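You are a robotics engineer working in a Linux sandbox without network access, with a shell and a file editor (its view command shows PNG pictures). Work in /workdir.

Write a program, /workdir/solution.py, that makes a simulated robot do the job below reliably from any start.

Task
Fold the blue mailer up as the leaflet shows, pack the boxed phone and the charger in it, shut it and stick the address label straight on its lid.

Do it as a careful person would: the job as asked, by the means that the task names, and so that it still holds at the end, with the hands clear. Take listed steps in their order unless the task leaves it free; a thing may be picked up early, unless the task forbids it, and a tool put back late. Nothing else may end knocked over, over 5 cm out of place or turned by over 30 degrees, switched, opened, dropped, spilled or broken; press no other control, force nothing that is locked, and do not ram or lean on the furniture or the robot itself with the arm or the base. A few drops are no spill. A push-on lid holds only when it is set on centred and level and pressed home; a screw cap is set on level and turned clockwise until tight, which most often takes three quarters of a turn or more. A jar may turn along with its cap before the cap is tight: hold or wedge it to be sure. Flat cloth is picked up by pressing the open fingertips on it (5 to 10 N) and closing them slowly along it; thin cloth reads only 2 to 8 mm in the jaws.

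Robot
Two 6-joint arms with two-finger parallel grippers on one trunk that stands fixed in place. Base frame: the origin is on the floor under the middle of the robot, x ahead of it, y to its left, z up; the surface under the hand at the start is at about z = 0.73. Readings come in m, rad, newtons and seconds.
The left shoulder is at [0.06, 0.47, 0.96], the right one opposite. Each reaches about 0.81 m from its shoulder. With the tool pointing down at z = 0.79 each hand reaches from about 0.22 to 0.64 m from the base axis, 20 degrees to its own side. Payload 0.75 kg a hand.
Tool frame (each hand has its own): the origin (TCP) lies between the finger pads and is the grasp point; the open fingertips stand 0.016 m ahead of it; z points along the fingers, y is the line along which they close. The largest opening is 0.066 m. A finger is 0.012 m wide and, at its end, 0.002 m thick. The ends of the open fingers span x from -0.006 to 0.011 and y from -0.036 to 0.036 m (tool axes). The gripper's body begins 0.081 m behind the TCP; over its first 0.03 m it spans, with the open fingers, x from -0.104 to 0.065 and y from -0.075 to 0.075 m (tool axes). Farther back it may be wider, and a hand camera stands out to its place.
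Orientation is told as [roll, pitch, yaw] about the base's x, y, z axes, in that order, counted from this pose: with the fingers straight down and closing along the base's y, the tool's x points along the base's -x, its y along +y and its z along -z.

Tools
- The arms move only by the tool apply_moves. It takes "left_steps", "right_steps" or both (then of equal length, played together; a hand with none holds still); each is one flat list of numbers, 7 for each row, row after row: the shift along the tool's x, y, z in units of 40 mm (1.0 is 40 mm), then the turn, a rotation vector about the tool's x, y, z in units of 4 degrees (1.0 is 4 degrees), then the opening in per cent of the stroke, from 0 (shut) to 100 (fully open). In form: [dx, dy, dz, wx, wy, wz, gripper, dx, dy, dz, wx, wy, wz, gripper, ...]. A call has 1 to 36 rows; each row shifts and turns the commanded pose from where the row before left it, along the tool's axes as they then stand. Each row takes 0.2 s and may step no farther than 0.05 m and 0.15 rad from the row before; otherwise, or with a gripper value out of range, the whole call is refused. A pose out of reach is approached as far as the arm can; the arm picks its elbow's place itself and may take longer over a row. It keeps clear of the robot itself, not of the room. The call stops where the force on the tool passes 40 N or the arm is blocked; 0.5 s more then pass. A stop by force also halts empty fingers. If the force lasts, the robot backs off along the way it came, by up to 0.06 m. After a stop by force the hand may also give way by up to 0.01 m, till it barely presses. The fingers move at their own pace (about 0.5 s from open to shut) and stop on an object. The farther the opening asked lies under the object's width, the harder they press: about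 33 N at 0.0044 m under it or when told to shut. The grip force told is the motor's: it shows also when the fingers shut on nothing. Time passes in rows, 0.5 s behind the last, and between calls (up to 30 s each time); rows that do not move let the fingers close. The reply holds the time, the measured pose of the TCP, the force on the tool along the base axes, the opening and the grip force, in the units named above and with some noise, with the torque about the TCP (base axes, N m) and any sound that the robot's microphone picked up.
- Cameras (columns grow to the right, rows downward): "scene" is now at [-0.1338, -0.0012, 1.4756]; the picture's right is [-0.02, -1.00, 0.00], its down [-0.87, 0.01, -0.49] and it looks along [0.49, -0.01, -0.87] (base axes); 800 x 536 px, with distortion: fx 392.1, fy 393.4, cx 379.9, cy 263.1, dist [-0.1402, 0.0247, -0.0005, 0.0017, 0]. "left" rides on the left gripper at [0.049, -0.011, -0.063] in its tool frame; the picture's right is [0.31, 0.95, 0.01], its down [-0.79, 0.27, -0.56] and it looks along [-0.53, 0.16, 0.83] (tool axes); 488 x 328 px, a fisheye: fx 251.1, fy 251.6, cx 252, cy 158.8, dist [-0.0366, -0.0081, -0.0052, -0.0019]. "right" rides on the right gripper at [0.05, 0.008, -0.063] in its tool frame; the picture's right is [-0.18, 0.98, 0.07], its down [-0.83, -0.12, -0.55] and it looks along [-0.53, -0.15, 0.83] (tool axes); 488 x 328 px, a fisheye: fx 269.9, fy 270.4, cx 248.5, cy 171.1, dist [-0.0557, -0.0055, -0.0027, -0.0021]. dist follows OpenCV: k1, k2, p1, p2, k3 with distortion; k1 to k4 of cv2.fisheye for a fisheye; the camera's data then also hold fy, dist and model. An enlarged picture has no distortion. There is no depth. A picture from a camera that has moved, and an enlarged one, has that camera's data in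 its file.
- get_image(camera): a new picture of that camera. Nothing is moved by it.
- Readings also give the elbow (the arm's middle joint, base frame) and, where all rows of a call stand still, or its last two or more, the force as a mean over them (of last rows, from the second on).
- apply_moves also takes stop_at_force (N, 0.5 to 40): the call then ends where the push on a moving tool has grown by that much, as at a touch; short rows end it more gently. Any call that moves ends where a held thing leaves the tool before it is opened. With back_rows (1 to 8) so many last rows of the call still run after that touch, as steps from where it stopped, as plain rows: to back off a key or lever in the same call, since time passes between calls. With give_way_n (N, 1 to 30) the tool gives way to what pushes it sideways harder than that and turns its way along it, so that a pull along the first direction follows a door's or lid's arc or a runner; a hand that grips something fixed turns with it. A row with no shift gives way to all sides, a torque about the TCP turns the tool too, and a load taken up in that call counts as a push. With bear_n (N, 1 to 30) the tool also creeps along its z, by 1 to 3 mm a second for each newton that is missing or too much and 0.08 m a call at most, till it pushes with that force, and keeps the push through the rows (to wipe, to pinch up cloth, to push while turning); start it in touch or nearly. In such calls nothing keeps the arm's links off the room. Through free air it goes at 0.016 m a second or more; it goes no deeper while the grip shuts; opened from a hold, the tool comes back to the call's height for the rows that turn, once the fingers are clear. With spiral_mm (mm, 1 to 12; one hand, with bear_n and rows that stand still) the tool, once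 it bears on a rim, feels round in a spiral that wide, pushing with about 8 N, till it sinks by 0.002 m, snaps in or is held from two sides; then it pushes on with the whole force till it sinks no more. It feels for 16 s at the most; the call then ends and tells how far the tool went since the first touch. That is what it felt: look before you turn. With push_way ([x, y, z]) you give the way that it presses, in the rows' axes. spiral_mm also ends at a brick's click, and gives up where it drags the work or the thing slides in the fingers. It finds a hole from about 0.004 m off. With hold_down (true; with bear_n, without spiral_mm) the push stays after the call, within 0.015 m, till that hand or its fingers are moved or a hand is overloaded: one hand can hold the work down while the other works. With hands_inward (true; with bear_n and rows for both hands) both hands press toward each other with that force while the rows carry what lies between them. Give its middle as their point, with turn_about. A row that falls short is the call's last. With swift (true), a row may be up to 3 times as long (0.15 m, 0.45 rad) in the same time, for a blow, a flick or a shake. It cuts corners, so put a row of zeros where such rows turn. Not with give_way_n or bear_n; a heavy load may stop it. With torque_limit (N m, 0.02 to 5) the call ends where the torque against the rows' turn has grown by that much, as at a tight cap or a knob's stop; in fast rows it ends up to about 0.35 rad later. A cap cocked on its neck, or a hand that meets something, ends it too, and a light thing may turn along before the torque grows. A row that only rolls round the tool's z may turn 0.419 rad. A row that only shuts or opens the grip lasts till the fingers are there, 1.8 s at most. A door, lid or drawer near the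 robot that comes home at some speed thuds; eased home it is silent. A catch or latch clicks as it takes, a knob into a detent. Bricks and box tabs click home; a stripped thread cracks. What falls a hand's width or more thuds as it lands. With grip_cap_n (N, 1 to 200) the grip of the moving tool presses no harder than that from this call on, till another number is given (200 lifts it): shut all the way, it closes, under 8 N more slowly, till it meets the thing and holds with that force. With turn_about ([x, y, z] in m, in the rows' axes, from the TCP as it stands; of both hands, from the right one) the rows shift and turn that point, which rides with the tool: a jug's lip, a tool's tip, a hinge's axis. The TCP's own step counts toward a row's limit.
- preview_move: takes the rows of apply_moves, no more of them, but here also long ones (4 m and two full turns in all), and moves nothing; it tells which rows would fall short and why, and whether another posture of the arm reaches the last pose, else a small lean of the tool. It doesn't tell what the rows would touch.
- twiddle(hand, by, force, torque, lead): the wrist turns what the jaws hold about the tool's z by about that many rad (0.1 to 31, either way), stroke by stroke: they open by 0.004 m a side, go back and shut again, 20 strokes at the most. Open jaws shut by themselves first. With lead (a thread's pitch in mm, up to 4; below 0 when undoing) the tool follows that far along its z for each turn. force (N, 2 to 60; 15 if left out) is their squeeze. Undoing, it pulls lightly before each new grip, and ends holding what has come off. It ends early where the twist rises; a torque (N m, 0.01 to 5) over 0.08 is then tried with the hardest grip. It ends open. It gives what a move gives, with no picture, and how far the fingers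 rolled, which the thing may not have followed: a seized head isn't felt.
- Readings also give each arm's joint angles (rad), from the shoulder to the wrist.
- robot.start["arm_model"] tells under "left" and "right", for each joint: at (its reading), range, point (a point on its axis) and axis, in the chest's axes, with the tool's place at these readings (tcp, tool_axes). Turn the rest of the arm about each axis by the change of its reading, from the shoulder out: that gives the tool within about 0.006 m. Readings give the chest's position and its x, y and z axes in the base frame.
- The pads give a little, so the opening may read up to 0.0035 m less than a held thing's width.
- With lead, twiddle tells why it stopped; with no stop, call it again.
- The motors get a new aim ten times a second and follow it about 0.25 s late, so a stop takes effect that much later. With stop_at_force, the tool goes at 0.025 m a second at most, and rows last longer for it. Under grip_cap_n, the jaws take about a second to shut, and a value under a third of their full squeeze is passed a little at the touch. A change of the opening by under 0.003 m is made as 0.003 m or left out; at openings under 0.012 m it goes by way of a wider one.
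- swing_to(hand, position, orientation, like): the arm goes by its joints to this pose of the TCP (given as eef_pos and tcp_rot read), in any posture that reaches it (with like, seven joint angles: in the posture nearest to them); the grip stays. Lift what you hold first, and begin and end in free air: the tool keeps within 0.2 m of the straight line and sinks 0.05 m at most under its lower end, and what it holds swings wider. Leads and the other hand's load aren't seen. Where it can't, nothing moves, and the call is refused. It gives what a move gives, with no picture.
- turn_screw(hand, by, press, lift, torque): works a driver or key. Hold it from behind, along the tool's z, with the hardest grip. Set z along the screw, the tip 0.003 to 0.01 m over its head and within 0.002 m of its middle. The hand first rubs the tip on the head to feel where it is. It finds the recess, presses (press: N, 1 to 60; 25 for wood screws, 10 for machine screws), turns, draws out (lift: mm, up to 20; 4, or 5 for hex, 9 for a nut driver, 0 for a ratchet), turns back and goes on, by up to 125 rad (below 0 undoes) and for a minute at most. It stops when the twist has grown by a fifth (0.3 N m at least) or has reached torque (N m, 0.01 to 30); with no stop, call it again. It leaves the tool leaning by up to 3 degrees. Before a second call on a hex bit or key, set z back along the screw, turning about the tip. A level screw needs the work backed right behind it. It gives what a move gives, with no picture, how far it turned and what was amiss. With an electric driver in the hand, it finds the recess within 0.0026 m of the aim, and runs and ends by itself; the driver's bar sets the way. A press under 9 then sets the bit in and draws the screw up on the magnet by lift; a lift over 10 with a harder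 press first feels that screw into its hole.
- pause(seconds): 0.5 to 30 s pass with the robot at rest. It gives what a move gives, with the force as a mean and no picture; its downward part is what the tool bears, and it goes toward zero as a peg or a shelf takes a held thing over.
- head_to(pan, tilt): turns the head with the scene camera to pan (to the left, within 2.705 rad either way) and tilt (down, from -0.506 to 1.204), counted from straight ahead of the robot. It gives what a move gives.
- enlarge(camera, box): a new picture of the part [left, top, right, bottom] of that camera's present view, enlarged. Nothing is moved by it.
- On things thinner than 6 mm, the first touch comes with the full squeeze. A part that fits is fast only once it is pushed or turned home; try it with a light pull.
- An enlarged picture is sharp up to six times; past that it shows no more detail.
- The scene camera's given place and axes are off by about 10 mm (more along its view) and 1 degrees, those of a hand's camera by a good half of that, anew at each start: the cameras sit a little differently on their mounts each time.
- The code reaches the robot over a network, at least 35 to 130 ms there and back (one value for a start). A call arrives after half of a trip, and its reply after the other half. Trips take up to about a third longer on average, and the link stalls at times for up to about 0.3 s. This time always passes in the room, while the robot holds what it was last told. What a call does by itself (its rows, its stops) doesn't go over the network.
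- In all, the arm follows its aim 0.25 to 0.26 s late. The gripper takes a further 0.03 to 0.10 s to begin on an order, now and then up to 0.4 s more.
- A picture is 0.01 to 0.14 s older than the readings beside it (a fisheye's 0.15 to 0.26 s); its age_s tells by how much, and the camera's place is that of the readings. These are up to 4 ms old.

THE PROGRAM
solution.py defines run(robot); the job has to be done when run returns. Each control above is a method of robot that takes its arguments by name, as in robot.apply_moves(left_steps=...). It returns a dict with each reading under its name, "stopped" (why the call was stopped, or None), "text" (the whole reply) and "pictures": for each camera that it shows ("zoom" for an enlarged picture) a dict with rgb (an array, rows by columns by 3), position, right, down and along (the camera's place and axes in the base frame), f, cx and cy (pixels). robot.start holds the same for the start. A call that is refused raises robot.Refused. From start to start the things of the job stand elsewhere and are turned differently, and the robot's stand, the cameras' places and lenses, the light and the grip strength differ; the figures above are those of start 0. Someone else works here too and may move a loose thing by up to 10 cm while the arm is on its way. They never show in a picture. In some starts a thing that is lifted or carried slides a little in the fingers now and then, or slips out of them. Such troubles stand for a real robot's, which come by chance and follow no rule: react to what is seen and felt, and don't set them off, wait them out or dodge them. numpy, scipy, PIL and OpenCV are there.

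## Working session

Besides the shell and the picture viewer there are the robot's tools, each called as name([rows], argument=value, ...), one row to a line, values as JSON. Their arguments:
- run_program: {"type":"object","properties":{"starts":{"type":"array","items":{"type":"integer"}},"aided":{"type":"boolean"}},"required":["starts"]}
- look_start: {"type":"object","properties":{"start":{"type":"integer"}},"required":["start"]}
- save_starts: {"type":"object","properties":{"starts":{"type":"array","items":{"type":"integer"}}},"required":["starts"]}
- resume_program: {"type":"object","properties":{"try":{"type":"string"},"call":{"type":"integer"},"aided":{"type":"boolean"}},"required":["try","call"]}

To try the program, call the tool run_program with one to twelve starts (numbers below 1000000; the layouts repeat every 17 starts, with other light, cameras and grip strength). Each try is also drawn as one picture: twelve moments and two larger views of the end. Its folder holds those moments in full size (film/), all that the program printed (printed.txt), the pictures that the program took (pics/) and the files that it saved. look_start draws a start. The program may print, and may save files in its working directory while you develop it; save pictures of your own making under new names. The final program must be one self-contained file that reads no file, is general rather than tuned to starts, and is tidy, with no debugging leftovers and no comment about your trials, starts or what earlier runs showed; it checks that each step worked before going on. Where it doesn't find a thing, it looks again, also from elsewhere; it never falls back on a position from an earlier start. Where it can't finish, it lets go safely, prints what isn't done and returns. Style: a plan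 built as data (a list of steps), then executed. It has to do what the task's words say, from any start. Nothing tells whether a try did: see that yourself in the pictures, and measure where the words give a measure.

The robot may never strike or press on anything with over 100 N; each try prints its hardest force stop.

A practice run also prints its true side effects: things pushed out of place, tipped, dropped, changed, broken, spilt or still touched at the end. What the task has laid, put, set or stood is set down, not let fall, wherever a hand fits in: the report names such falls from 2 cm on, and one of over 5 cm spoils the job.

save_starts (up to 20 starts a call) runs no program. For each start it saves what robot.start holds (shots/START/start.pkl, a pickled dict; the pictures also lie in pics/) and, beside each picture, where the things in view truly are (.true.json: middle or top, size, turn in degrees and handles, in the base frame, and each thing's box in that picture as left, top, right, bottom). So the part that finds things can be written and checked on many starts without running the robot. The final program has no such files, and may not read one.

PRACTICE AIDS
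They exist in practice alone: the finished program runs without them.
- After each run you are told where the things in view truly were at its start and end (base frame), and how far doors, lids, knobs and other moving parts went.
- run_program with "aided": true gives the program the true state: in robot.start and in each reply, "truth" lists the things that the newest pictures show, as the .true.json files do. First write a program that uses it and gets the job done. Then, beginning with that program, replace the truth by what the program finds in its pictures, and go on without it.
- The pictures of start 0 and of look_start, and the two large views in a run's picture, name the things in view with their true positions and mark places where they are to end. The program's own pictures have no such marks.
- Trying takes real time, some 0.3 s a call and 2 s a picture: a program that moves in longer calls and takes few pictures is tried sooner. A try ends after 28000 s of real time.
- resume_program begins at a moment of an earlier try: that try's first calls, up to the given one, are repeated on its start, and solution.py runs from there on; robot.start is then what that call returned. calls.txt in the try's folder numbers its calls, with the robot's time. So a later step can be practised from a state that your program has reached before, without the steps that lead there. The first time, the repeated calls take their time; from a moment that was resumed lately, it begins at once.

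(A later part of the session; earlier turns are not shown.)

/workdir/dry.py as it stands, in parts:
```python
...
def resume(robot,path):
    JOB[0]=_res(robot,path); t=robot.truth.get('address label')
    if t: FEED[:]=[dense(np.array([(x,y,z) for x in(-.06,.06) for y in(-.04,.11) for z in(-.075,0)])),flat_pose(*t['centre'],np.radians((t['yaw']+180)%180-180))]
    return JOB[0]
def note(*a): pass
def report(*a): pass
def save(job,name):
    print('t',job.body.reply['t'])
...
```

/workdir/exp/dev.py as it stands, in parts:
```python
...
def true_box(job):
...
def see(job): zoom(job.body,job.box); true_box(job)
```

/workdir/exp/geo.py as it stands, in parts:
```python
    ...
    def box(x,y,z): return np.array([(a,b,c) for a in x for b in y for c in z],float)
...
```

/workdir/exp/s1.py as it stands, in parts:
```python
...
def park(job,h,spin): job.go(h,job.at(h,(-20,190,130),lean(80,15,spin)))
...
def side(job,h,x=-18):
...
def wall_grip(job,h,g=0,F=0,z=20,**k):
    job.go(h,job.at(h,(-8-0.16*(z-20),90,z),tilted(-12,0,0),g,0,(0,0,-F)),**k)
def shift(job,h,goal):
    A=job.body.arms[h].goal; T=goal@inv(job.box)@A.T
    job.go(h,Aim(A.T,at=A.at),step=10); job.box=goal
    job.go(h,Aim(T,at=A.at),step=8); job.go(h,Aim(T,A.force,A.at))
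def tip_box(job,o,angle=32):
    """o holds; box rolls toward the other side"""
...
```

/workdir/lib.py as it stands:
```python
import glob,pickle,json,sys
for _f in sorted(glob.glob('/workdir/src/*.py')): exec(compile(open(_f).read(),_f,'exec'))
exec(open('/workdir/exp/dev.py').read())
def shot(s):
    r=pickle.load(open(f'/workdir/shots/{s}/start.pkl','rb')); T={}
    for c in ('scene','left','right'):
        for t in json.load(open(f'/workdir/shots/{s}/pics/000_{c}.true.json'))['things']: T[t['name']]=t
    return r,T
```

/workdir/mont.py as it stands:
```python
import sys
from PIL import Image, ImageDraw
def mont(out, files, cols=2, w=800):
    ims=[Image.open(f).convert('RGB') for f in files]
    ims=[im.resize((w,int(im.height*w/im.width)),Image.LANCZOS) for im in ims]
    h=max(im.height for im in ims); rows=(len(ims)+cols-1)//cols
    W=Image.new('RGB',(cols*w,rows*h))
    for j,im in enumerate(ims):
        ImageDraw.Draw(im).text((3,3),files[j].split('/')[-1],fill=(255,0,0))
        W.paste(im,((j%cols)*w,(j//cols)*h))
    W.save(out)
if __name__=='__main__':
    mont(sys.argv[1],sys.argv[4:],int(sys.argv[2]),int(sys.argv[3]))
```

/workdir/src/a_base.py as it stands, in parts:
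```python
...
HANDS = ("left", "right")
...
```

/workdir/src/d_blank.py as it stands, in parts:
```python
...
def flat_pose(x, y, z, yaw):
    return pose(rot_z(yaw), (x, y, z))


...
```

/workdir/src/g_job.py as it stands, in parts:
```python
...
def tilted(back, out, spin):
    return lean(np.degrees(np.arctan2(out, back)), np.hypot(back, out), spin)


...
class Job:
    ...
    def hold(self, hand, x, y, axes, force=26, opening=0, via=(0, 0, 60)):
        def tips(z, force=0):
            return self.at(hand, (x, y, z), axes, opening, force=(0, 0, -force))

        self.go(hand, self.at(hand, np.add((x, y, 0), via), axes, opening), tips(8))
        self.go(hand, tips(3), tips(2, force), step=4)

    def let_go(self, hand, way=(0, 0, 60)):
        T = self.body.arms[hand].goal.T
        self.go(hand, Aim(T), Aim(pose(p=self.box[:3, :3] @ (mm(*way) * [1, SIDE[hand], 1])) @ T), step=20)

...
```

```bash
cd /workdir; cat exp/dev.py exp/cal.py exp/s1.py; cat build.sh last.sh
```

```text
import pickle, sys, os, copy, traceback
np.set_printoptions(suppress=True, linewidth=220, precision=1)
SHORT={'front wall':'FW','back wall':'BW','lid':'LID','tuck flap':'TF'}
for _s in HANDS:
    for _a,_b in (('front ear','fe'),('back ear','be'),('outer wall','ow'),('wall top','wt'),('inner wall','iw'),('lid wing','wg')): SHORT[_s+' '+_a]=_s[0].upper()+_b
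ABORT=True
class Spy:
    def __init__(s,robot): s.r=robot; s.start=robot.start; s.Refused=robot.Refused; s.n=0; s.truth={}; s.fresh={}; s.note(robot.start)
    def note(s,r):
        for t in r.get('truth') or []: s.truth[t['name']]=t; s.fresh[t['name']]=t
        f=s.fresh; m=f.get('blue mailer'); P='blue mailer '
        if m and r.get('truth'):
            X=rot_z(np.radians(m['yaw']+90))[:,0]
            for par,ch,sg in (('back wall','back ear',1),('front wall','front ear',-1),('lid','lid wing',1)):
                for h in HANDS:
                    c=f.get(P+h+' '+ch)
                    if c and P+par not in f and (par!='lid' or P+'back wall' in f):
                        a=np.array(c['axis'])*SIDE[h]; a=np.degrees(np.arctan2(sg*a[2],a@X)); a=(a+90)%360-90
                        f[P+par]={'now':a-(f[P+'back wall']['now'] if par=='lid' else 0)}
    def __getattr__(s,name):
        def f(**k):
            s.n+=1
            if name not in('get_image','enlarge'): s.fresh={}
            r=getattr(s.r,name)(**k); s.note(r)
            if r.get('stopped'):
                print('   STOP',s.n,r['stopped'][:160])
                if 'its limit' in r['stopped'] and ABORT: raise RuntimeError('force stop')
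            for line in r['text'].split('\n'):
                key=line.split(':')[0]
                if name not in('get_image','enlarge') and not key.startswith(('left_','right_','left joints','right joints','chest','head pan','stopped','stops so')) and key!='t': print('   TEXT',s.n,line[:200])
            return r
        return f
def angles(spy):
    out=[]
    for n,t in spy.fresh.items():
        if 'now' in t and n.startswith('blue mailer'): out.append((list(SHORT).index(n[12:]) if n[12:] in SHORT else 3,'%s %.0f'%(SHORT.get(n[12:],n[12:]),t['now']+0.01)))
    m=spy.fresh.get('blue mailer')
    return ' '.join(o for _,o in sorted(out))+(' | %s y%.0f t%s'%(m['centre'],m['yaw']+90,m['tilt']) if m else '')
def report(body,B,tag,hands=HANDS):
    s=''
    for h in hands:
        W=body.where(h); G=body.arms[h].goal.T; tip=apply(inv(B)@W,[0,0,TIP])*1000
        s+=' %s tip%s e%s F%s'%(h[0].upper(),tip,tip-apply(inv(B)@G,[0,0,TIP])*1000,np.round(np.array(body.reply[h+'_force'])@B[:3,:3]).astype(int))
    print('#%d'%body.robot.n,tag,s,angles(body.robot))
class _P(pickle.Pickler):
    def persistent_id(s,o):
        if isinstance(o,type) and globals().get(o.__name__) is o and o.__module__==Spy.__module__: return o.__name__
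class _U(pickle.Unpickler):
    def persistent_load(s,n): return globals()[n]
def dump(o,path):
    with open(path,'wb') as f: _P(f).dump(o)
def load(path): return _U(open(path,'rb')).load()
def checkpoint(body,name,extra):
    r=body.robot; body.robot=None; dump((body,extra,r.n,r.truth),'ck_%s.pkl'%name); body.robot=r; print('CHECKPOINT',name,'call',r.n,'t',body.reply['t'])
def restore(spy,path):
    body,extra,spy.n,spy.truth=load('/workdir/runs/'+path); body.robot=spy
    for a in body.arms.values():
        if isinstance(a.goal,np.ndarray): a.goal=Aim(a.goal); a.strain=np.zeros(6)
    return body,extra
def run(robot):
    sys.stdout=open('out.txt','w',buffering=1)
    try: main(Spy(robot))
    except Exception: traceback.print_exc(file=sys.stdout)
def tp(B,tip,R,at=(0,0,TIP),F=(0,0,0),g=None):
    return Aim(B@pose(R,np.array(tip)/1000-R@np.array(at)),B[:3,:3]@np.array(F,float),at,g)
def zoom(body,B,centre=(0.04,0,0.04),half=0.24):
    u=body.wide.project(apply(B,centre)); w=half*body.wide.f[0]/0.87
    return body.look('scene',[u[0]-w,u[1]-w*.67,u[0]+w,u[1]+w*.67])
def ang(body,*names):
    inv_={v:k for k,v in SHORT.items()}; f=body.robot.fresh
    return '/'.join(('%.0f'%(f['blue mailer '+inv_[n]]['now']+0.01) if 'blue mailer '+inv_[n] in f else '?') for n in names)
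def rep(body,B,h,tag,*names):
    a=body.arms[h]; f=apply(inv(B)@body.where(h),a.goal.at)*1000; F=np.array(body.reply[h+'_force'])@B[:3,:3]; m=body.robot.fresh.get('blue mailer')
    print('#%d %s %s e%s F%s q5 %.1f g%.1f %s'%(body.robot.n,tag,np.round(f).astype(int),f-apply(inv(B)@a.goal.T,a.goal.at)*1000,np.round(F).astype(int),body.joints(h)[4],body.reply[h+'_grip_width']*1000,ang(body,*names)),'%s y%.0f t%s'%(m['centre'],m['yaw']+90,m['tilt']) if m else '')
LONG={'front':'front wall','back':'back wall','lid':'lid','flap':'tuck flap'}
for _s in HANDS:
    for _a,_b in (('front ear','front ear'),('back ear','back ear'),('outer','outer wall'),('top','wall top'),('inner','inner wall'),('wing','lid wing')): LONG[_s+' '+_a]=_s+' '+_b
def true_box(job):
    f=job.body.robot.fresh; P=[]
    for n,l in LONG.items():
        t=f.get('blue mailer '+l)
        if t: job.angles[n]=t['now']
    for n in ('front','back','left outer','right outer'):
        t=f.get('blue mailer '+LONG[n])
        if t and 'pivot' in t: P.append((PANELS[n][1],t['pivot']))
    m=f.get('blue mailer')
    if m:
        P.append((np.zeros(3),m['centre'])); yaw=np.radians(m['yaw']+90); a,b=map(np.array,zip(*P))
        x=least_squares(lambda x:np.r_[(apply(flat_pose(x[0],x[1],0,x[2]),a)-b)[:,:2].ravel(),(x[2]-yaw)*0.057],[0.3,0,yaw]).x
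        job.box=flat_pose(x[0],x[1],job.box[2,3],x[2])
def note(job,h,tag,*names): rep(job.body,job.box,h,tag,*names)
def save(job,name): b=job.body; job.body=None; checkpoint(b,name,job); job.body=b
def resume(robot,path):
    body,job=restore(robot,path)
    if isinstance(job,np.ndarray): B=job; job=Job(body); job.box=B
    job.body=body; return job
def spot(panel,p,**a):
    T=panel_pose(panel,{k.replace('_',' '):v for k,v in a.items()}); return 1000*apply(T,mm(*p)),T[:3,2]
def see(job): zoom(job.body,job.box); true_box(job)
def startup(robot):
    body=Body(robot)
    for h in HANDS: body.swing(h,pose(DOWN,(0.3,0.36*SIDE[h],0.98)))
    body.call('head_to',pan=0,tilt=0.95)
    body.wide=v=body.look('scene'); B,sc=find_blank(v,0.73)
    v=zoom(body,B,(0.06,0,0),0.29); S=[(v,match_blank(v,B))]; B,e=calibrate(body,S,B)
    C=pose(p=B[:3,3])
    for p,az,tilt,spin in [((50,150,170),0,10,180),((70,150,110),0,25,180),((20,170,100),90,5,140),((40,140,130),180,25,100),((80,150,90),0,0,80),((40,150,120),180,25,30),((0,140,100),30,30,90),((0,130,120),100,15,200)]:
        body.move({h:tp(C,np.array(p)*[1,SIDE[h],1],lean(az*SIDE[h],tilt,spin*SIDE[h])) for h in HANDS},step=0.03,rest=2)
        for h in HANDS:
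            body.arms[h].learn_lag(body.reply); v=body.look(h); m=match_blank(v,B)
            if m is not None: S.append((v,m))
    B,e=calibrate(body,S,B); print(len(S),B[:3,3]*1000,np.degrees(yaw_of(B)),e)
    body.move({h:tp(B,(0,170*SIDE[h],120),lean(0,0,150*SIDE[h])) for h in HANDS},step=0.03); report(body,B,'ready')
    checkpoint(body,'cal',B)
    return body,B
def keyed(table,a):
    t=np.array(table,float); return [np.interp(a,t[:,0],c) for c in t.T[1:]]
BACK_EAR=[(0,-2,26,265,62),(20,-4,26,262,57),(40,-5,24,255,50),(60,-7,20,250,38),(80,-14,13,246,22),(100,-17,8,240,8),(120,-21,3,238,0),(140,-25,2,236,0),(160,-29,2,238,0)]
FRONT_EAR=[(0,-3,12,240,0),(90,-11,10,240,0),(160,-3,12,240,0)]
def ear(job,h,wall,w,hold=3,table=None):
    name='left %s ear'%wall; N=(h[0].upper()+wall[0]+'e','FW','BW'); job.touch=[h+' '+wall+' ear']
    back=wall=='back'; job.angles[wall]=w
    def A(a,F=3,off=0,up=0):
        *l,g=keyed(table or (BACK_EAR if back else FRONT_EAR),a); R=tilted(*l); fi=np.sign(R[0,1])
        p,n=touching(name,{wall:w,name:a},((1 if back else -1)*88,np.interp(a,[20,60],[127,124])),R,[fi] if g>1 else [-1,1])
        return job.at(h,p-n*off-R[:,2]*up,R,g,fi,F*n)
    job.go(h,A(0,0,9,50),A(0,0,9),step=20); note(job,h,'at',*N)
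    for a in (40,80,120,145,168):
        job.angles[h+' '+wall+' ear']=a
        job.go(h,*[A(b) for b in ((20,a) if a==40 else (a-20,a) if a<130 else (a,))],step=8); note(job,h,a,*N)
        if a in(80,168) and back: zoom(job.body,job.box)
    job.body.call('pause',seconds=hold); job.angles[h+' '+wall+' ear']=90
    job.go(h,A(145,0),A(120,0),A(100,0),A(100,0,8,45),step=12); note(job,h,'free',*N)
def park(job,h,spin): job.go(h,job.at(h,(-20,190,130),lean(80,15,spin)))
def prop(job,h,x=-3,F=20):
    def A(b,z,F=0): return job.at(h,(x-0.1*z,48+0.28*z,z),tilted(b,16 if b==0 else 10,280 if b==0 else 262),0,0,(0,0,-F))
    job.go(h,job.at(h,(-30,100,100),tilted(-13,10,262)),A(-13,80),A(-13,9),step=20); job.go(h,A(-13,3),A(-13,2,F),step=4); job.angles['back']=70; job.go(h,A(0,2,F),step=6)
    return lambda:job.go(h,A(-13,2,F),A(-13,3),A(-13,80),step=15)
def stand_back(job,h,to=93,spin=0):
    R=lean(90,20,spin); b=job.angles['back']; l=job.angles['lid']; job.touch=[h+' wing']
    def A(a,off=0,up=0):
        p,n=touching('left wing',{'back':a,'lid':l},(176,116),R,[-1,1]); return job.at(h,p-n*off-R[:,2]*up+[0,up,0],R)
    job.go(h,A(b,12,40),A(b,12),step=20)
    job.angles['back']=to; job.go(h,A(b),A((b+to)/2),A(to),step=10,rest=10); note(job,h,'stood','BW','LID',h[0].upper()+'be'); job.angles['back']=88
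    return lambda:job.go(h,A(to-20),A(to-20,5,40),step=12)
def side(job,h,x=-18):
    H=h[0].upper(); N=(H+'ow',H+'wt',H+'iw',H+'fe',H+'be','BW'); job.touch=[h+' inner',h+' outer',h+' top']
    def ang(a,f=0):
        job.angles.update({h+' outer':a,h+' top':f/2,h+' inner':f/2}); return {'left outer':a,'left top':f/2,'left inner':f/2}
    R=tilted(-3,10,0); fi=-np.sign(R[1,1])
    def A(a,f,low,F=4,off=0):
        T=panel_pose('left inner',ang(a,f)); R=tilted(-3-a/15,10,0); p=1000*apply(T,mm(x,215.1,0))+[0,2+low/7+off,-low]
        return job.at(h,p,R,0,0,[0,-F,0])
    job.go(h,job.at(h,(x,228,50),R),job.at(h,(x,224,8),R)); job.go(h,job.at(h,(x,222,3),R),job.at(h,(x,213,3),R,force=(0,-3,0)),step=4); note(job,h,'on',*N)
    for aa in(((8,22,18),(16,38,18)),((32,50,18),),((52,50,18),(72,48,18))):
        job.go(h,*[A(*a) for a in aa],step=8); note(job,h,aa[-1],*N)
    zoom(job.body,job.box)
    def B(f):
        T=panel_pose('left inner',{'left outer':90,'left top':min(0.8*f,85),'left inner':f-min(0.8*f,85)}); ang(90,f)
        out=np.interp(f,[45,65,80,130],[10,24,24,0]); R=tilted(np.interp(f,[45,65,80,130],[-9,-7,-7,-12]),out,0)
        p=1000*apply(T,mm(x+f/18,199,0))+[0,np.interp(f,[20,90],[2,0]),0]
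        g=(95.5+np.interp(f,[65,75],[12,0])-p[1])/np.cos(np.radians(out)) if f>50 else 0
        return job.at(h,p,R,min(g,66),fi,[0,-3,4*T[2,2]-2*(f>80)])
    for ff in((45,),(55,65),(75,),(90,),(105,120),(140,160),(175,)):
        job.go(h,*[B(f) for f in ff],step=6); note(job,h,ff[-1],*N)
        if ff[-1] in(75,160): zoom(job.body,job.box)
def wall_grip(job,h,g=0,F=0,z=20,**k):
    job.go(h,job.at(h,(-8-0.16*(z-20),90,z),tilted(-12,0,0),g,0,(0,0,-F)),**k)
def shift(job,h,goal):
    A=job.body.arms[h].goal; T=goal@inv(job.box)@A.T
    job.go(h,Aim(A.T,at=A.at),step=10); job.box=goal
    job.go(h,Aim(T,at=A.at),step=8); job.go(h,Aim(T,A.force,A.at))
def tip_box(job,o,angle=32):
    """o holds; box rolls toward the other side"""
    A=job.body.arms[o].goal; s=-SIDE[o]; p=mm(0,93.4*s,0); B=job.box; h=HANDS[s<0]
    def X(a): R=turn(EX,-s*a); return B@pose(R,p-R@p)@inv(B)
    def G(a,F):
        T=X(a)@A.T; return Aim(T,(0,0,-F),apply(inv(T)@B,p))
    job.go(o,G(0,0),G(angle/2,4),G(angle,4),step=12,rest=12); note(job,o,'tipped',*[h[0].upper()+k for k in('ow','wt','iw')],'FW','BW')
    job.box=X(angle)@B; job.angles[h+' outer']=angle; zoom(job.body,B); job.box=B; job.angles[h+' outer']=10
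    job.go(o,G(angle/2,0),G(0,0),A,step=12)
def ear_grip(job,h):
    def A(z,g,F=0): return job.at(h,(13-0.1*z,89.5,z),tilted(-26,0,0),g,0,(0,0,-F))
    N=('FW','BW',h[0].upper()+'fe',h[0].upper()+'be'); job.touch=['ear']
    job.go(h,job.at(h,(-15,150,100),tilted(-12,2,0),36),A(80,36),A(22,30),step=20); job.go(h,A(22,0),grip={h:0},grip_cap_n=5,rest=6); note(job,h,'light',*N)
    job.go(h,A(6,0,10),step=2,rest=2); note(job,h,'slid',*N); job.angles.update(back=90,front=90)
    job.go(h,A(6,0,10),grip_cap_n=200,rest=3); note(job,h,'hard',*N)
#!/bin/bash
cd /workdir; cat src/*.py exp/dev.py "$@" > solution.py; python3 -m py_compile solution.py
#!/bin/bash
cd /workdir; d=$(ls -dt runs/* | head -1); echo $d; cat $d/out.txt | cut -c1-${1:-230}
```

```bash
cd /workdir; for f in e17 e18 e20 e22 e23 e24 geo; do echo "#### $f"; cat exp/$f.py; done; echo; cat dry.py; cat opt.py
```

```text
#### e17
def see(job): zoom(job.body,job.box); true_box(job)
def main(robot):
    job=resume(robot,'018_start8/ck_cal.pkl'); body=job.body
    h='left'; o='right'; job.watch=N=('Lwg','LID','BW'); job.touch=['wing','lid','outer']
    job.drag(flat_pose(0.315,0.01,job.box[2,3],0.05)); job.go(o,job.at(o,(0,170,100),lean(90,10,200))); true_box(job)
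    job.go(h,job.at(h,(120,140,100),lean(180,15,0)))
    job.prise(h,(166,131.8),90,30,0,28); note(job,h,'free',*N); see(job)
    job.hold(o,-10,55,lean(90,15,250),20)
    R=lean(90,45,0); x=176
    job.go(h,job.at(h,(x,150,60),R,36,-1),job.at(h,(x,142,9),R,36,-1)); job.go(h,job.at(h,(x,136,3),R,36,-1),job.at(h,(x,120,3),R,36,-1),step=8); note(job,h,'under',*N)
    job.go(h,job.at(h,(x,104,16),R,30,-1),job.on_wing(h,40),step=6,rest=3); note(job,h,'pinch',*N)
    job.go(h,*[job.on_wing(h,w,a,6) for a,w in ((15,40),(30,35),(45,20),(60,10),(75,0))],step=12); note(job,h,75,*N)
    job.let_go(o,(-20,30,60)); job.go(o,job.at(o,(-20,230,120),lean(0,0,150)))
    job.go(h,*[job.on_wing(h,w,a,l) for a,w,l in ((90,-10,6),(102,-10,6),(85,0,0),(70,5,0),(55,12,0))],step=15); note(job,h,55,*N)
    job.angles.update(back=51,lid=0)
    job.go(h,job.on_wing(h,12,55,0,40),job.on_wing(h,12,55,0,40,45)); job.go(h,job.at(h,(30,200,110),lean(0,0,90)))
    see(job); report(body,job.box,'half')
    job.drag(flat_pose(0.375,0,job.box[2,3],0))
    job.both(lambda h:job.at(h,(-20,170,110),lean(80,15,90)),lambda h:job.at(h,(-30,170,110),lean(80,15,260))); see(job); report(body,job.box,'dragged'); save(job,'fwd')
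    job.watch=N=('FW','BW'); job.touch=['front']; y=40
    job.prise(h,(-110,y),180,-10,270,37,3.5); note(job,h,'free',*N); true_box(job); save(job,'fp')
    job.hold(o,15,15,lean(90,30,270),22,40); note(job,o,'hold',*N)
    def R(a): return turn(EY,-3)@lean(90,np.interp(a,[30,100],[10,25]),270)
    job.go(h,job.at(h,(-113,y,30),R(0),66,1));job.go(h,job.at(h,(-113,y,3),R(0),66,1),step=10); note(job,h,'bite',*N)
    for a,g in ((20,66),(35,66),(50,55),(65,45),(80,35),(95,30),(110,30),(125,30),(138,30),(143,30)):
        job.angles['front']=a
        if a<90: p,n=spot('front',(-110,y,0),front=a); p=p-15*EZ; F=6*n+[4*n[2],0,-2*n[0]*n[2]]
        else: p,n=spot('front',(-95,y,0),front=a); F=8*n
        job.go(h,job.at(h,p,R(a),g,1,F),step=6); note(job,h,a,*N)
    zoom(body,job.box)
    body.call('pause',seconds=14)
    job.angles['front']=85
    job.go(h,*[job.at(h,spot('front',(-95,y,0),front=a)[0],R(a),30,1) for a in (125,105,85,70)],step=10)
    job.let_go(h); note(job,h,'free',*N); see(job); save(job,'fw')
#### e18
def main(robot):
    job=resume(robot,'026_start8/ck_fp.pkl'); body=job.body; job.angles.update(back=36,front=13)
    h='left'; o='right'; N=('FW','BW'); y=42
    job.hold(o,32,12,lean(90,30,270),22,28); note(job,o,'hold',*N)
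    def R(a): return turn(EY,-3)@lean(90,np.interp(a,[30,100],[10,25]),270)
    job.go(h,job.at(h,(-113,y,30),R(0),66,1));job.go(h,job.at(h,(-113,y,3),R(0),66,1),step=10); note(job,h,'bite',*N)
    def A(a):
        g=np.interp(a,[35,95],[66,30])
        if a<90: p,n=spot('front',(-110,y,0),front=a); p=p-15*EZ; F=6*n+[3*n[2],0,-2*n[0]*n[2]]
        else: p,n=spot('front',(-95,y,0),front=a); F=8*n
        return job.at(h,p,R(a),g,1,F)
    job.go(h,*[A(a) for a in (20,35,50,65,80,95,110)],step=6); note(job,h,110,*N)
    for a in (125,135,142,148):
        job.angles['front']=a; job.go(h,A(a),step=6); note(job,h,a,*N,'Lfe')
    zoom(body,job.box)
    body.call('pause',seconds=14)
    job.angles['front']=85
    job.go(h,*[job.at(h,spot('front',(-95,y,0),front=a)[0],R(a),30,1) for a in (125,105,85,75)],step=10)
    job.let_go(h,(0,30,60)); note(job,h,'free',*N); job.let_go(o,(0,20,70)); job.hold(o,-22,55,lean(90,15,250),20,via=(0,0,75)); see(job); save(job,'fw')
    N=('Lwg','LID','BW','FW'); job.touch=['wing']
    job.go(h,job.at(h,(40,190,120),lean(0,0,180)),job.at(h,(100,190,120),lean(60,20,0)),job.on_wing(h,22,36,0,44,50))
    def W(g): return job.at(h,1000*apply(panel_pose('left wing',{'back':36,'left wing':8}),mm(176,110,1.5)),panel_pose('left wing',{'back':36,'left wing':25})[:3,:3]@lean(90,90,0),g)
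    job.go(h,W(44),step=15); job.go(h,job.on_wing(h,25,36),rest=3,step=3); note(job,h,'pinch',*N)
    job.go(h,*[job.on_wing(h,w,a,6) for a,w in ((45,20),(60,10),(75,0),(83,0))],step=12); note(job,h,88,*N); job.angles['back']=83
    job.let_go(o,(-10,30,80)); job.go(o,job.at(o,(-20,230,120),lean(0,0,150)))
    for a,w in ((100,-5),(115,-10),(130,-15),(142,-18),(147,-18)):
        job.angles['back']=min(a,141); job.angles['left wing']=w
        job.go(h,job.on_wing(h,w,a,8),step=10); note(job,h,a,*N)
    zoom(body,job.box); body.call('pause',seconds=25); job.angles['back']=85
    job.go(h,*[job.on_wing(h,w,a,l) for a,w,l in ((135,-15,4),(120,-10,3),(105,-5,2),(87,0,1))],step=15); note(job,h,a,*N)
    job.go(h,job.on_wing(h,0,87,1,40),job.on_wing(h,0,87,1,40,50)); job.go(h,job.at(h,(30,220,110),lean(60,20,0)))
    see(job); report(body,job.box,'up'); note(job,h,'up',*N); save(job,'up')
    body.call('pause',seconds=30); see(job); note(job,h,'later',*N)
#### e20
def main(robot):
    job=resume(robot,'027_start8/ck_up.pkl'); body=job.body; job.angles.update(back=81.4,front=85,lid=4); job.touch=[]
    for h,o in (HANDS,HANDS[::-1]):
        park(job,h,260); park(job,o,260); see(job); note(job,o,'parked','BW','LID'); job.touch=[]
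        leave=prop(job,o); note(job,o,'prop','BW','LID'); true_box(job)
        ear(job,h,'back',70); park(job,h,240); leave(); job.touch=['front']
        job.clamp(o); true_box(job); ear(job,h,'front',90); park(job,h,240)
        if h=='left': job.touch=['front']; job.unclamp(o)
    job.go(h,job.at(h,(-30,200,130),lean(80,15,120)),job.at(h,(-30,200,130),lean(80,15,0)))
    see(job); report(body,job.box,'ears'); save(job,'ears')
    ear_grip(job,h); job.touch=['front']; job.unclamp(o); park(job,o,240); job.go(o,job.at(o,(-20,280,150),lean(80,15,120)),job.at(o,(-20,280,150),lean(80,15,0))); see(job); report(body,job.box,'grip'); save(job,'grip')
#### e22
def main(robot):
    job=resume(robot,'036_start8/ck_grip.pkl'); body=job.body; h,o=HANDS; N=('Low','Lwt','Liw','BW','FW','LID')
    job.touch=['outer','ear']
    job.hold(h,-20,145,tilted(-4,14,0),14)
    tip_box(job,o); job.let_go(h,(0,20,70)); note(job,h,'creased',*N); true_box(job); save(job,'creased')
    side(job,h); job.touch+=['ear']
    wall_grip(job,h,0,0,step=3,rest=5,grip_cap_n=7); note(job,h,'light',*N); save(job,'rolled')
    wall_grip(job,h,0,14,12,step=3,rest=2); note(job,h,'slide',*N)
    wall_grip(job,h,0,12,12,step=3,rest=4,grip_cap_n=200); note(job,h,'hard',*N)
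    wall_grip(job,h,0,0,14); wall_grip(job,h,24,0,14,rest=3); note(job,h,'open',*N); see(job)
    wall_grip(job,h,24,0,20); wall_grip(job,h,0,0,20,rest=3); wall_grip(job,h,0,12,20)
    report(body,job.box,'side'); save(job,'side')
#### e23
def main(robot):
    job=resume(robot,'037_start8/ck_creased.pkl'); body=job.body; h,o=HANDS; N=('Low','Lwt','Liw','BW','FW','LID')
    job.touch=['outer','ear']
    side(job,h); job.touch+=['ear']
    wall_grip(job,h,0,0,step=3,rest=5,grip_cap_n=7); note(job,h,'light',*N); save(job,'rolled')
    wall_grip(job,h,0,14,12,step=3,rest=2); note(job,h,'slide',*N)
    wall_grip(job,h,0,12,12,step=3,rest=4,grip_cap_n=200); note(job,h,'hard',*N)
    wall_grip(job,h,0,0,14); wall_grip(job,h,24,0,14,rest=3); note(job,h,'open',*N); see(job)
    wall_grip(job,h,24,0,20); wall_grip(job,h,0,0,20,rest=3); wall_grip(job,h,0,12,20)
    report(body,job.box,'side'); save(job,'side')
#### e24
def main(robot):
    job=resume(robot,'038_start8/ck_side.pkl'); body=job.body; h,o=HANDS; N=('Low','Lwt','Liw','BW','FW')
    def seat(h):
        N=[h[0].upper()+k for k in('ow','wt','iw')]+['BW','FW']
        wall_grip(job,h,0,0,20); wall_grip(job,h,24,0,20,rest=2); wall_grip(job,h,24,0,80)
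        R=tilted(-10,0,60)
        job.go(h,job.at(h,(-8,88,80),R),job.at(h,(-8,88,68),R))
        for F in (8,16,24,32):
            job.go(h,job.at(h,(-8,88,62),R,force=(0,0,-F)),step=3,rest=2); note(job,h,F,*N)
        job.go(h,job.at(h,(-8,88,63),R),job.at(h,(-8,88,80),R)); note(job,h,'free',*N)
    seat(h)
    wall_grip(job,h,30,0,80); wall_grip(job,h,24,0,20); wall_grip(job,h,0,0,20,rest=3); wall_grip(job,h,0,10,20)
    job.unclamp(o); job.go(o,job.at(o,(-20,150,90),tilted(-4,14,0))); see(job); report(body,job.box,'left'); save(job,'left')
    h,o=o,h; N=('Row','Rwt','Riw','BW','FW')
    job.hold(h,-20,145,tilted(-4,14,0),14)
    tip_box(job,o,40); job.let_go(h,(0,20,70)); note(job,h,'creased',*N); true_box(job); save(job,'creased')
    side(job,h); job.touch+=['ear']
    wall_grip(job,h,0,6,20,step=3,rest=4); note(job,h,'hard',*N)
    seat(h); park(job,h,60); see(job)
    report(body,job.box,'side'); save(job,'sides')
#### geo
def hand_parts(o,h='left'):
    def box(x,y,z): return np.array([(a,b,c) for a in x for b in y for c in z],float)
    o=o*500; P={}
    for s in (1,-1):
        P['finger%+d'%s]=np.vstack([box((-4,8),(o,o+2),(16,)),box((-28,28),(o,o+22),(-44,-81))])*[1,s,1]
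    P['cam']=box((38,70),(-30*SIDE[h],0),(-86,-58)); P['rail']=np.vstack([box((-24,24),(-75,75),(-105,-81)),box((-35,35),(-20,20),(-111,-81))]); P['d405']=box((-104,-35),(-22,22),(-125,-85)); P['motor']=box((-30,30),(-35,35),(-220,-111))
    return {k:v/1000 for k,v in P.items()}
from scipy.spatial import ConvexHull
def draw(items,eye,target,size=(520,400),f=1500):
    """items: (points, colour) convex solids"""
    z=unit(np.array(target)-eye); x=unit(np.cross(z,EZ)); C=inv(pose(np.column_stack([x,np.cross(z,x),z]),eye))
    im=np.full((size[1],size[0],3),235,np.uint8); zb=np.zeros(size[::-1]); V,U=np.mgrid[:size[1],:size[0]]
    for P,col in items:
        P=apply(C,P); H=ConvexHull(P); uv=P[:,:2]/P[:,2:]*f+np.array(size)/2
        for s,e in zip(H.simplices,H.equations):
            if e[3]<=0: continue
            m=cv2.fillConvexPoly(np.zeros(size[::-1],np.uint8),np.round(uv[s]).astype(np.int32),1)>0
            w=-(e[0]*(U[m]-size[0]/2)/f+e[1]*(V[m]-size[1]/2)/f+e[2])/e[3]; w=np.minimum(w,1/P[s,2].min()); k=w>zb[m]; vv,uu=V[m][k],U[m][k]
            zb[vv,uu]=w[k]; im[vv,uu]=np.array(col)*(0.55+0.45*max(0,e[:3]@unit([-.4,-.7,-.6])))
    return im
def solids(B,angles,hands):
    it=[]
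    for n,(_,_,_,c) in PANELS.items(): it.append((apply(B@panel_pose(n,angles),np.vstack([np.c_[c,c[:,0]*0+z] for z in (0,CARD)])),(90,140,240)))
    for h,(T,o) in hands.items(): it+=[(apply(T,P),(230,120,110) if h=='left' else (120,200,120)) for P in hand_parts(o,h).values()]
    return it

"""offline kinematic dry run: python3 dry.py exp/eN.py ; prints min clearances per go()/move call"""
exec(open('/workdir/lib.py').read()); exec(open('/workdir/exp/geo.py').read())
import itertools, functools
def dense(P,n=5):
    H=ConvexHull(P); E={tuple(sorted(e)) for s in H.simplices for e in itertools.combinations(s,2)}
    return np.vstack([P]+[P[a]+(P[b]-P[a])*np.linspace(0,1,2+int(np.linalg.norm(P[b]-P[a])/0.006))[1:-1,None] for a,b in E]),np.unique(np.round(H.equations,6),axis=0)
@functools.lru_cache(None)
def parts(o,h): return {k:dense(v) for k,v in hand_parts(o/1000,h).items()}
PAN={n:dense(np.vstack([np.c_[c,c[:,0]*0+z] for z in (0,CARD)])) for n,(_,_,_,c) in PANELS.items()}
def gap(A,TA,B,TB):
    X=inv(TB)@TA
    a=(apply(X,A[0])@B[1][:,:3].T+B[1][:,3]).max(1).min(); b=(apply(inv(X),B[0])@A[1][:,:3].T+A[1][:,3]).max(1).min()
    return min(a,b)*1000
PLAT=dense(np.array([(x,y,z) for x in(0.1,0.19) for y in(-.5,.5) for z in(.7,.833)]))
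FEED=[]
def clear(job,st,moving):
    out={}
    def put(k,g,what):
        if k not in out or g<out[k][0]: out[k]=(g,what)
    for h in moving:
        T,o=st[h]; o2=[k for k in HANDS if k!=h][0]
        for n,P in parts(round(o*1000),h).items():
            put('plat',gap(P,T,PLAT,np.eye(4)),h[0]+n)
            if FEED: put('feed',gap(P,T,*FEED),h[0]+n)
            if n[0]!='f': put('table',(apply(T,P[0])[:,2].min()-job.box[2,3])*1000,h[0]+n)
            for m,Q in parts(round(st[o2][1]*1000),o2).items(): put('hands',gap(P,T,Q,st[o2][0]),h[0]+n+'/'+m)
            for m,Q in PAN.items():
                if n[0]=='f' and (m=='floor' or any(k in m for k in getattr(job,'touch',()))): continue
                put('fing' if n[0]=='f' else 'body',gap(P,T,Q,job.box@panel_pose(m,job.angles)),h[0]+n+'/'+m)
    return out
class Dry:
    Refused=Exception
    def __init__(s): s.n=0; s.truth={}; s.fresh={}; s.start={}
JOB=[None]; ROWS=[]; SNAPS=[]
_cf=Arm.command_for
def cf(self,goal):
    r=_cf(self,goal); ROWS.append((self.hand,self.q.copy(),{h:(a.goal.T,a.opening) for h,a in JOB[0].body.arms.items()})); return r
Arm.command_for=cf
def call(self,name,**k):
    self.robot.n+=1; r=dict(self.reply); r['stopped']=None
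    r['t']+=k.get('seconds',0)+0.5+0.2*len(k.get('left_steps',k.get('right_steps',[])))/7
    for h,a in self.arms.items():
        q=a.q-a.offsets; T=forward(h,q)[0]; r[h+'_eef_pos']=T[:3,3]; r[h+'_tcp_rot']=Rotation.from_matrix(T[:3,:3]@DOWN).as_euler('xyz'); r[h+'_joint angles']=np.insert(q,2,0); r[h+'_grip_width']=max(a.opening,0.002)
    self.reply=r; return r
Body.call=call
_mv=Body.move
def mv(self,paths,*a,**k):
    ROWS.clear(); r=_mv(self,paths,*a,**k); best={}
    for h,q,st in ROWS[::-3]:
        for key,v in clear(JOB[0],st,[h]).items():
            if key not in best or v[0]<best[key][0]: best[key]=v
    Q=np.array([q for _,q,_ in ROWS]); f=sys._getframe(1)
    while f.f_code.co_name in('go','both'): f=f.f_back
    w=' '.join('%s %.0f(%s)'%(k,*v) for k,v in best.items() if v[0]<(3 if k=='fing' else 12))
    if Q[:,4].min()<0.35: w+=' q5 %.2f'%Q[:,4].min()
    if Q[:,2].min()<0.6: w+=' q3 %.2f'%Q[:,2].min()
    if abs(Q[:,5]).max()>2.8: w+=' q6 %.2f'%abs(Q[:,5]).max()
    if Q[:,4].max()>2.05: w+=' q5 %.2f'%Q[:,4].max()
    if w: print('  %s:%d %s'%(f.f_code.co_name,f.f_lineno,'+'.join(h[0] for h in paths)),w)
    return r
Body.move=mv
_res=resume
def resume(robot,path):
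    JOB[0]=_res(robot,path); t=robot.truth.get('address label')
    if t: FEED[:]=[dense(np.array([(x,y,z) for x in(-.06,.06) for y in(-.04,.11) for z in(-.075,0)])),flat_pose(*t['centre'],np.radians((t['yaw']+180)%180-180))]
    return JOB[0]
def note(*a): pass
def report(*a): pass
def save(job,name):
    print('t',job.body.reply['t'])
def zoom(body,*a,**k):
    job=JOB[0]; it=solids(job.box,job.angles,{h:(a.goal.T,a.opening) for h,a in body.arms.items()}); c=apply(job.box,[0,0,.07])
    SNAPS.append(np.vstack([draw(it,apply(job.box,e),c,(360,260),800) for e in ([-.8,.05,.45],[-.1,.9,.3])]))
if __name__=='__main__':
    for f in sys.argv[1:]: exec(compile(open(f).read(),f,'exec'))
    try: main(Dry())
    except Trouble as e: print("TROUBLE",e,[(f.name,f.lineno) for f in traceback.extract_tb(e.__traceback__)][1:3])
    finally:
        if SNAPS: cv2.imwrite('/workdir/pics/dry.png',np.hstack(SNAPS[-4:])[...,::-1])
"""attitude search helper"""
src=open('/workdir/dry.py').read(); exec(src[:src.index("if __name__")])
from scipy.optimize import minimize
def tilted(lx,ly,spin): return lean(np.degrees(np.arctan2(ly,lx)),np.hypot(lx,ly),spin)
def margins(job,h,A,angles,touch,pushers,low=22,other=None,extra=()):
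    out=[]; T=A.T; Ps={m:job.box@panel_pose(m,angles) for m in PAN}
    for n,P in parts(round(A.opening*1000),h).items():
        W=apply(T,P[0]); lo,hi=W.min(0)-.03,W.max(0)+.03
        if lo[0]<0.19: out.append((gap(P,T,PLAT,np.eye(4)),n+'/plat'))
        if n[0]!='f': out.append(((W[:,2].min()-job.box[2,3])*1000-low+10,n+'/table'))
        for E in extra: out.append((gap(P,T,*E),n+'/extra'))
        if other is not None:
            for m,Q in parts(round(other.opening*1000),'right' if h=='left' else 'left').items():
                V=apply(other.T,Q[0][:16])
                if (V.max(0)>lo).all() and (V.min(0)<hi).all(): out.append((gap(P,T,Q,other.T),n+'/o'+m))
        for m,Q in PAN.items():
            if (n in pushers and m in touch) or (n[0]=='f' and m=='floor'): continue
            V=apply(Ps[m],Q[0][:24])
            if (V.max(0)>lo).all() and (V.min(0)<hi).all(): out.append((gap(P,T,Q,Ps[m])+(4 if n[0]=='f' else 0),n+'/'+m))
    q=inverse(h,T)
    if q is None: out.append((-50,'reach'))
    else: out+=[((q[4]-0.25)*100,'q5'),((2.95-abs(q[5]))*100,'q6'),((q[2]-0.45)*100,'q3'),((1.22-q[1])*100,'q2')]
    return sorted(out)
def search(f,x0,scale,pull=0.02,cap=18,n=250):
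    x0=np.array(x0,float)
    def c(u):
        m=np.array([g for g,_ in f(x0+u*scale)]); return (np.maximum(cap-m,0)**2).sum()**.5+pull*((u*scale)**2).sum()**.5
    r=minimize(c,np.zeros(len(x0)),method='Nelder-Mead',options=dict(maxfev=n,initial_simplex=np.vstack([np.zeros(len(x0)),np.eye(len(x0))])))
    x=x0+r.x*scale; return x,' '.join('%.0f %s'%m for m in f(x)[:3])
```

```bash
cd /workdir; ./last.sh; ls runs/039_start8 runs/039_start8/pics; ls pics; ls start0/pics
```

```text
runs/039_start8
#213 8 [-7 89 64] e[0.6 1.5 1.7] F[-2  2 18] q5 0.9 g0.0 90/69/109/90/85 [0.374, 0.004, 0.728] y4 t0
#214 16 [-7 90 64] e[0.7 1.5 1.8] F[-2  1 20] q5 0.9 g0.0 90/69/109/90/85 [0.374, 0.004, 0.728] y4 t0
#215 24 [-7 90 64] e[0.8 1.8 1.7] F[-2  1 30] q5 0.9 g0.0 90/70/109/90/85 [0.374, 0.004, 0.728] y4 t0
#216 32 [-7 90 64] e[0.6 2.  1.7] F[-2  4 34] q5 0.9 g0.0 90/70/108/90/85 [0.374, 0.004, 0.728] y4 t0
#217 free [-6 89 82] e[1.7 0.5 1.5] F[-1  0 -4] q5 0.9 g0.0 90/70/109/90/84 [0.374, 0.004, 0.728] y4 t0
#225 left  L tip[-7.8 88.6 21.3] e[1.9 0.5 1.7] F[ 2 -4 16] R tip[ -21.8 -151.7   88.8] e[-0.2  0.1 -1.1] F[ 4  2 -3] FW 85 BW 90 LID 2 Lfe 90 Lbe 90 Low 90 Lwt 71 Liw 110 Lwg 2 Rfe 90 Rwt 0 Riw 0 Rwg 0 | [0.374, 0.005, 0.729] y4 
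CHECKPOINT left call 225 t 504.2
Traceback (most recent call last):
  File "solution.py", line 744, in run
    try: main(Spy(robot))
         ~~~~^^^^^^^^^^^^
  File "solution.py", line 869, in main
    tip_box(job,o,40); job.let_go(h,(0,20,70)); note(job,h,'creased',*N); true_box(job); save(job,'creased')
    ~~~~~~~^^^^^^^^^^
  File "solution.py", line 845, in tip_box
    job.go(o,G(0,0),G(angle/2,4),G(angle,4),step=12,rest=12); note(job,o,'tipped',*[h[0].upper()+k for k in('ow','wt','iw')],'FW','BW')
    ~~~~~~^^^^^^^^^^^^^^^^^^^^^^^^^^^^^^^^^^^^^^^^^^^^^^^^^^
  File "solution.py", line 601, in go
    return self.body.move({hand: list(aims)}, step=step / 1000, **options)
           ~~~~~~~~~~~~~~^^^^^^^^^^^^^^^^^^^^^^^^^^^^^^^^^^^^^^^^^^^^^^^^^
  File "solution.py", line 334, in move
    new = [arm.command_for(A.toward(B, s, change)) for arm, A, B, change in zip(arms, starts, ends, turns)]
           ~~~~~~~~~~~~~~~^^^^^^^^^^^^^^^^^^^^^^^^
  File "solution.py", line 269, in command_for
    raise Trouble(f"the {self.hand} hand can't reach {np.round(goal.T[:3, 3] * 1000)} {q}")
<run_path>.Trouble: the left hand can't reach [359.  37. 861.] None
runs/039_start8:
calls.txt
ck_left.pkl
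film
film.png
out.txt
pics
printed.txt
solution.py

runs/039_start8/pics:
274_zoom.json
274_zoom.png
a.png
b.png
dry.png
m.png
starts0.png
starts1.png
top.png
000_left.json
000_left.png
000_right.json
000_right.png
000_scene.json
000_scene.png
```

```bash
cd /workdir; cat > exp/e25.py <<'EOF'
def main(robot):
    job=resume(robot,'039_start8/ck_left.pkl'); body=job.body; o,h=HANDS; N=('Row','Rwt','Riw','BW','FW'); job.touch=['outer','ear','inner','top']
    shift(job,o,flat_pose(0.36,0.035,job.box[2,3],0.0)); see(job)
    job.hold(h,-20,145,tilted(-4,14,0),14)
    tip_box(job,o,32); job.let_go(h,(0,20,70)); note(job,h,'creased',*N); true_box(job); save(job,'creased')
    side(job,h); job.touch+=['ear']
    wall_grip(job,h,0,6,20,step=3,rest=4); note(job,h,'hard',*N)
    wall_grip(job,h,0,0,20); wall_grip(job,h,24,0,20,rest=2); note(job,h,'open',*N); wall_grip(job,h,24,0,80)
    park(job,h,0); see(job)
    report(body,job.box,'side'); save(job,'sides')
EOF
python3 dry.py exp/s1.py exp/e25.py | awk '!s[$1$2$3]++'; ./build.sh exp/s1.py exp/e25.py
```

```text
  shift:56 l body 4(lcam/left wing)
  shift:57 l body 0(lcam/lid)
  tip_box:64 l body 2(lcam/flap)
  tip_box:66 l body 3(lcam/flap)
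t 523.2
  side:50 r body 6(rcam/flap)
  wall_grip:53 r body 5(rcam/right wing)
t 548.9000000000001
```

resume_program(try="039_start8", call=225, aided=true)

```text
start 8: the program ran to its end; ended at 552 s after 31 calls; force stops 0; side effects: post box left side is still touched; post box left inner is still touched; picture: runs/040_start8/film.png
truly, at the start (base frame, m): blue mailer middle [0.338, 0.002, 0.728], turned -83.0 degrees; boxed phone middle [0.522, 0.42, 0.735], turned -39.0 degrees; blue mailer inside top [0.342, 0.002, 0.73], turned -83.0 degrees; charger middle [0.52, 0.267, 0.736], turned -76.0 degrees; address label middle [0.505, -0.302, 0.802], turned -90.0 degrees; blue mailer left inner wall middle [0.315, 0.188, 0.728], turned to -0.0 degrees (shut 90.0, open 0.0); blue mailer left wall top middle [0.319, 0.156, 0.728], turned to -0.0 degrees (shut 90.0, open 0.0); blue mailer left outer wall middle [0.323, 0.124, 0.728], turned to -0.0 degrees (shut 90.0, open 0.0); blue mailer left back ear middle [0.403, 0.123, 0.728], turned to 0.0 degrees (shut 90.0, open 0.0); blue mailer left lid wing middle [0.484, 0.124, 0.728], turned to 0.0 degrees (shut 90.0, open 0.0); blue mailer left front ear middle [0.245, 0.103, 0.728], turned to -0.0 degrees (shut 90.0, open 0.0); blue mailer back wall middle [0.418, 0.012, 0.728], turned to -0.0 degrees (shut 90.0, open 0.0); blue mailer right front ear middle [0.273, -0.12, 0.728], turned to -0.0 degrees (shut 90.0, open 0.0); blue mailer front wall middle [0.258, -0.008, 0.728], turned to 0.0 degrees (shut 90.0, open 0.0); blue mailer right outer wall middle [0.353, -0.12, 0.728], turned to -0.0 degrees (shut 90.0, open 0.0); blue mailer lid middle [0.497, 0.021, 0.728], turned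 to -0.0 degrees (shut 90.0, open 0.0)
truly, at the end (base frame, m): blue mailer middle [0.361, 0.039, 0.728], turned -89.0 degrees; boxed phone middle [0.522, 0.42, 0.735], turned -39.0 degrees; blue mailer inside top [0.365, 0.039, 0.73], turned -89.0 degrees; charger middle [0.52, 0.267, 0.736], turned -76.0 degrees; address label middle [0.505, -0.302, 0.802], turned -90.0 degrees; blue mailer left inner wall middle [0.36, 0.126, 0.761], turned to 108.4 degrees (shut 90.0, open 0.0); blue mailer left outer wall middle [0.36, 0.133, 0.758], turned to 89.9 degrees (shut 90.0, open 0.0); blue mailer left front ear middle [0.328, 0.129, 0.758], turned to 89.5 degrees (shut 90.0, open 0.0); blue mailer left wall top middle [0.36, 0.129, 0.789], turned to 71.7 degrees (shut 90.0, open 0.0); blue mailer left back ear middle [0.389, 0.13, 0.757], turned to 89.5 degrees (shut 90.0, open 0.0); blue mailer left lid wing middle [0.411, 0.144, 0.838], turned to 1.6 degrees (shut 90.0, open 0.0); blue mailer front wall middle [0.307, 0.038, 0.758], turned to 84.9 degrees (shut 90.0, open 0.0); blue mailer back wall middle [0.413, 0.04, 0.758], turned to 89.1 degrees (shut 90.0, open 0.0); blue mailer right wall top middle [0.364, -0.09, 0.778], turned to 52.4 degrees (shut 90.0, open 0.0); blue mailer right inner wall middle [0.363, -0.066, 0.797], turned to 43.0 degrees (shut 90.0, open 0.0); blue mailer right lid wing middle [0.415, -0.063, 0.838], turned to 0.3 degrees (shut 90.0, open 0.0)
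truly, parts that move: blue mailer left inner wall turns from 90 (shut) to 0 (open) degrees: -0 at the start, -0 to 110.1 on the way, 108.4 at the end; blue mailer left wall top turns from 90 (shut) to 0 (open) degrees: -0 at the start, -0 to 72.9 on the way, 71.7 at the end; blue mailer left outer wall turns from 90 (shut) to 0 (open) degrees: -0 at the start, -0 to 90.4 on the way, 89.9 at the end; blue mailer left back ear turns from 90 (shut) to 0 (open) degrees: 0 at the start, 0 to 90 on the way, 89.5 at the end; blue mailer left lid wing turns from 90 (shut) to 0 (open) degrees: 0 at the start, 0 to 1.6 on the way, 1.6 at the end; blue mailer left front ear turns from 90 (shut) to 0 (open) degrees: -0 at the start, -0 to 90 on the way, 89.5 at the end; blue mailer back wall turns from 90 (shut) to 0 (open) degrees: -0 at the start, -0 to 90 on the way, 89.1 at the end; blue mailer right front ear turns from 90 (shut) to 0 (open) degrees: -0 at the start, -0 to 90.7 on the way, 88.3 at the end
```

```bash
cd /workdir; ./last.sh; d=$(ls -dt runs/* | head -1); python3 mont.py pics/m.png 3 520 $d/pics/*.png
```

```text
runs/040_start8
#232 tipped [  1 -88  -3] e[ 1.3  5.7 -2.9] F[-3 10  4] q5 1.7 g8.3 30/1/0/85/90 [0.36, 0.024, 0.775] y0 t30
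#235 creased [ -23 -164   69] e[-1.1  0.5 -2.6] F[ 3  4 -3] q5 0.6 g0.0 6/1/0/89/85 [0.359, 0.037, 0.729] y0 t0
CHECKPOINT creased call 235 t 524.0
#237 on [ -18 -218    0] e[ 0.2 -5.  -3. ] F[ -5 -11   3] q5 0.4 g0.0 5/1/0/?/?/89 [0.359, 0.037, 0.728] y1 t0
#238 (16, 38, 18) [ -17 -194   49] e[0.7 0.1 1.3] F[ 0 -4 -1] q5 0.5 g0.0 11/23/19/90/?/89 [0.359, 0.037, 0.728] y1 t0
#239 (32, 50, 18) [ -18 -158   77] e[0.  2.9 1.3] F[ 1 -3 -3] q5 0.6 g0.0 24/40/20/90/?/89 [0.359, 0.037, 0.728] y1 t0
#240 (72, 48, 18) [-20 -85  98] e[-2.2  4.   2.3] F[-2 -5  2] q5 0.8 g0.0 69/43/16/90/?/89 [0.359, 0.037, 0.728] y0 t0
#242 45 [-20 -63  94] e[-4.4  0.2 -1.6] F[-4 -5  2] q5 0.8 g0.0 82/42/16/90/89/89 [0.359, 0.037, 0.728] y0 t0
#243 65 [-19 -52  83] e[-4.2  1.  -0.1] F[0 1 4] q5 0.5 g59.4 90/46/17/91/91/89 [0.359, 0.037, 0.728] y0 t0
#244 75 [-18 -51  72] e[-3.8 -0.8 -3.6] F[-3 -5  5] q5 0.4 g50.4 91/58/18/91/91/89 [0.359, 0.037, 0.728] y0 t0
#246 90 [-17 -48  58] e[-4.1 -0.6 -6.3] F[-3 -5  2] q5 0.5 g50.4 90/78/18/91/91/89 [0.359, 0.037, 0.728] y0 t0
#247 120 [-15 -49  38] e[-4.   2.  -4.3] F[-2 -5  3] q5 0.8 g44.3 90/95/27/90/91/89 [0.359, 0.037, 0.728] y0 t0
   STOP 248 stopped in row 4 (right hand): the held thing left the tool; the commanded pose is now the measured one
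#248 160 [-12 -81  28] e[0. 0. 0.] F[ 0 -3 -1] q5 0.8 g22.0 90/95/63/90/91/89 [0.36, 0.038, 0.728] y1 t0
#250 175 [ -9 -75  29] e[-0.8  6.3  7.3] F[-2 -1 10] q5 0.8 g18.4 90/91/72/90/91/89 [0.361, 0.039, 0.728] y1 t0
#251 hard [ -9 -83  29] e[-1.3  6.7  8.6] F[-1  3 11] q5 0.8 g17.3 89/89/75/89/85 [0.361, 0.039, 0.728] y1 t0
#253 open [ -6 -83  33] e[ 1.6  7.5 13.4] F[ 0  4 -3] q5 0.8 g24.8 88/77/79/89/85 [0.362, 0.039, 0.729] y2 t0
#256 side  L tip[-8.5 89.  21.5] e[1.3 4.8 1.9] F[0 1 2] R tip[ -25.3 -187.5  137.9] e[0.6 4.6 7.8] F[ 3  3 -2] FW 85 BW 89 LID 2 Lbe 90 Low 90 Lwt 72 Liw 108 Lwg 2 Row 51 Rwt 52 Riw 43 Rwg 0 | [0.361, 0.039, 0.728] y1 t0
CHECKPOINT sides call 256 t 552.1
```

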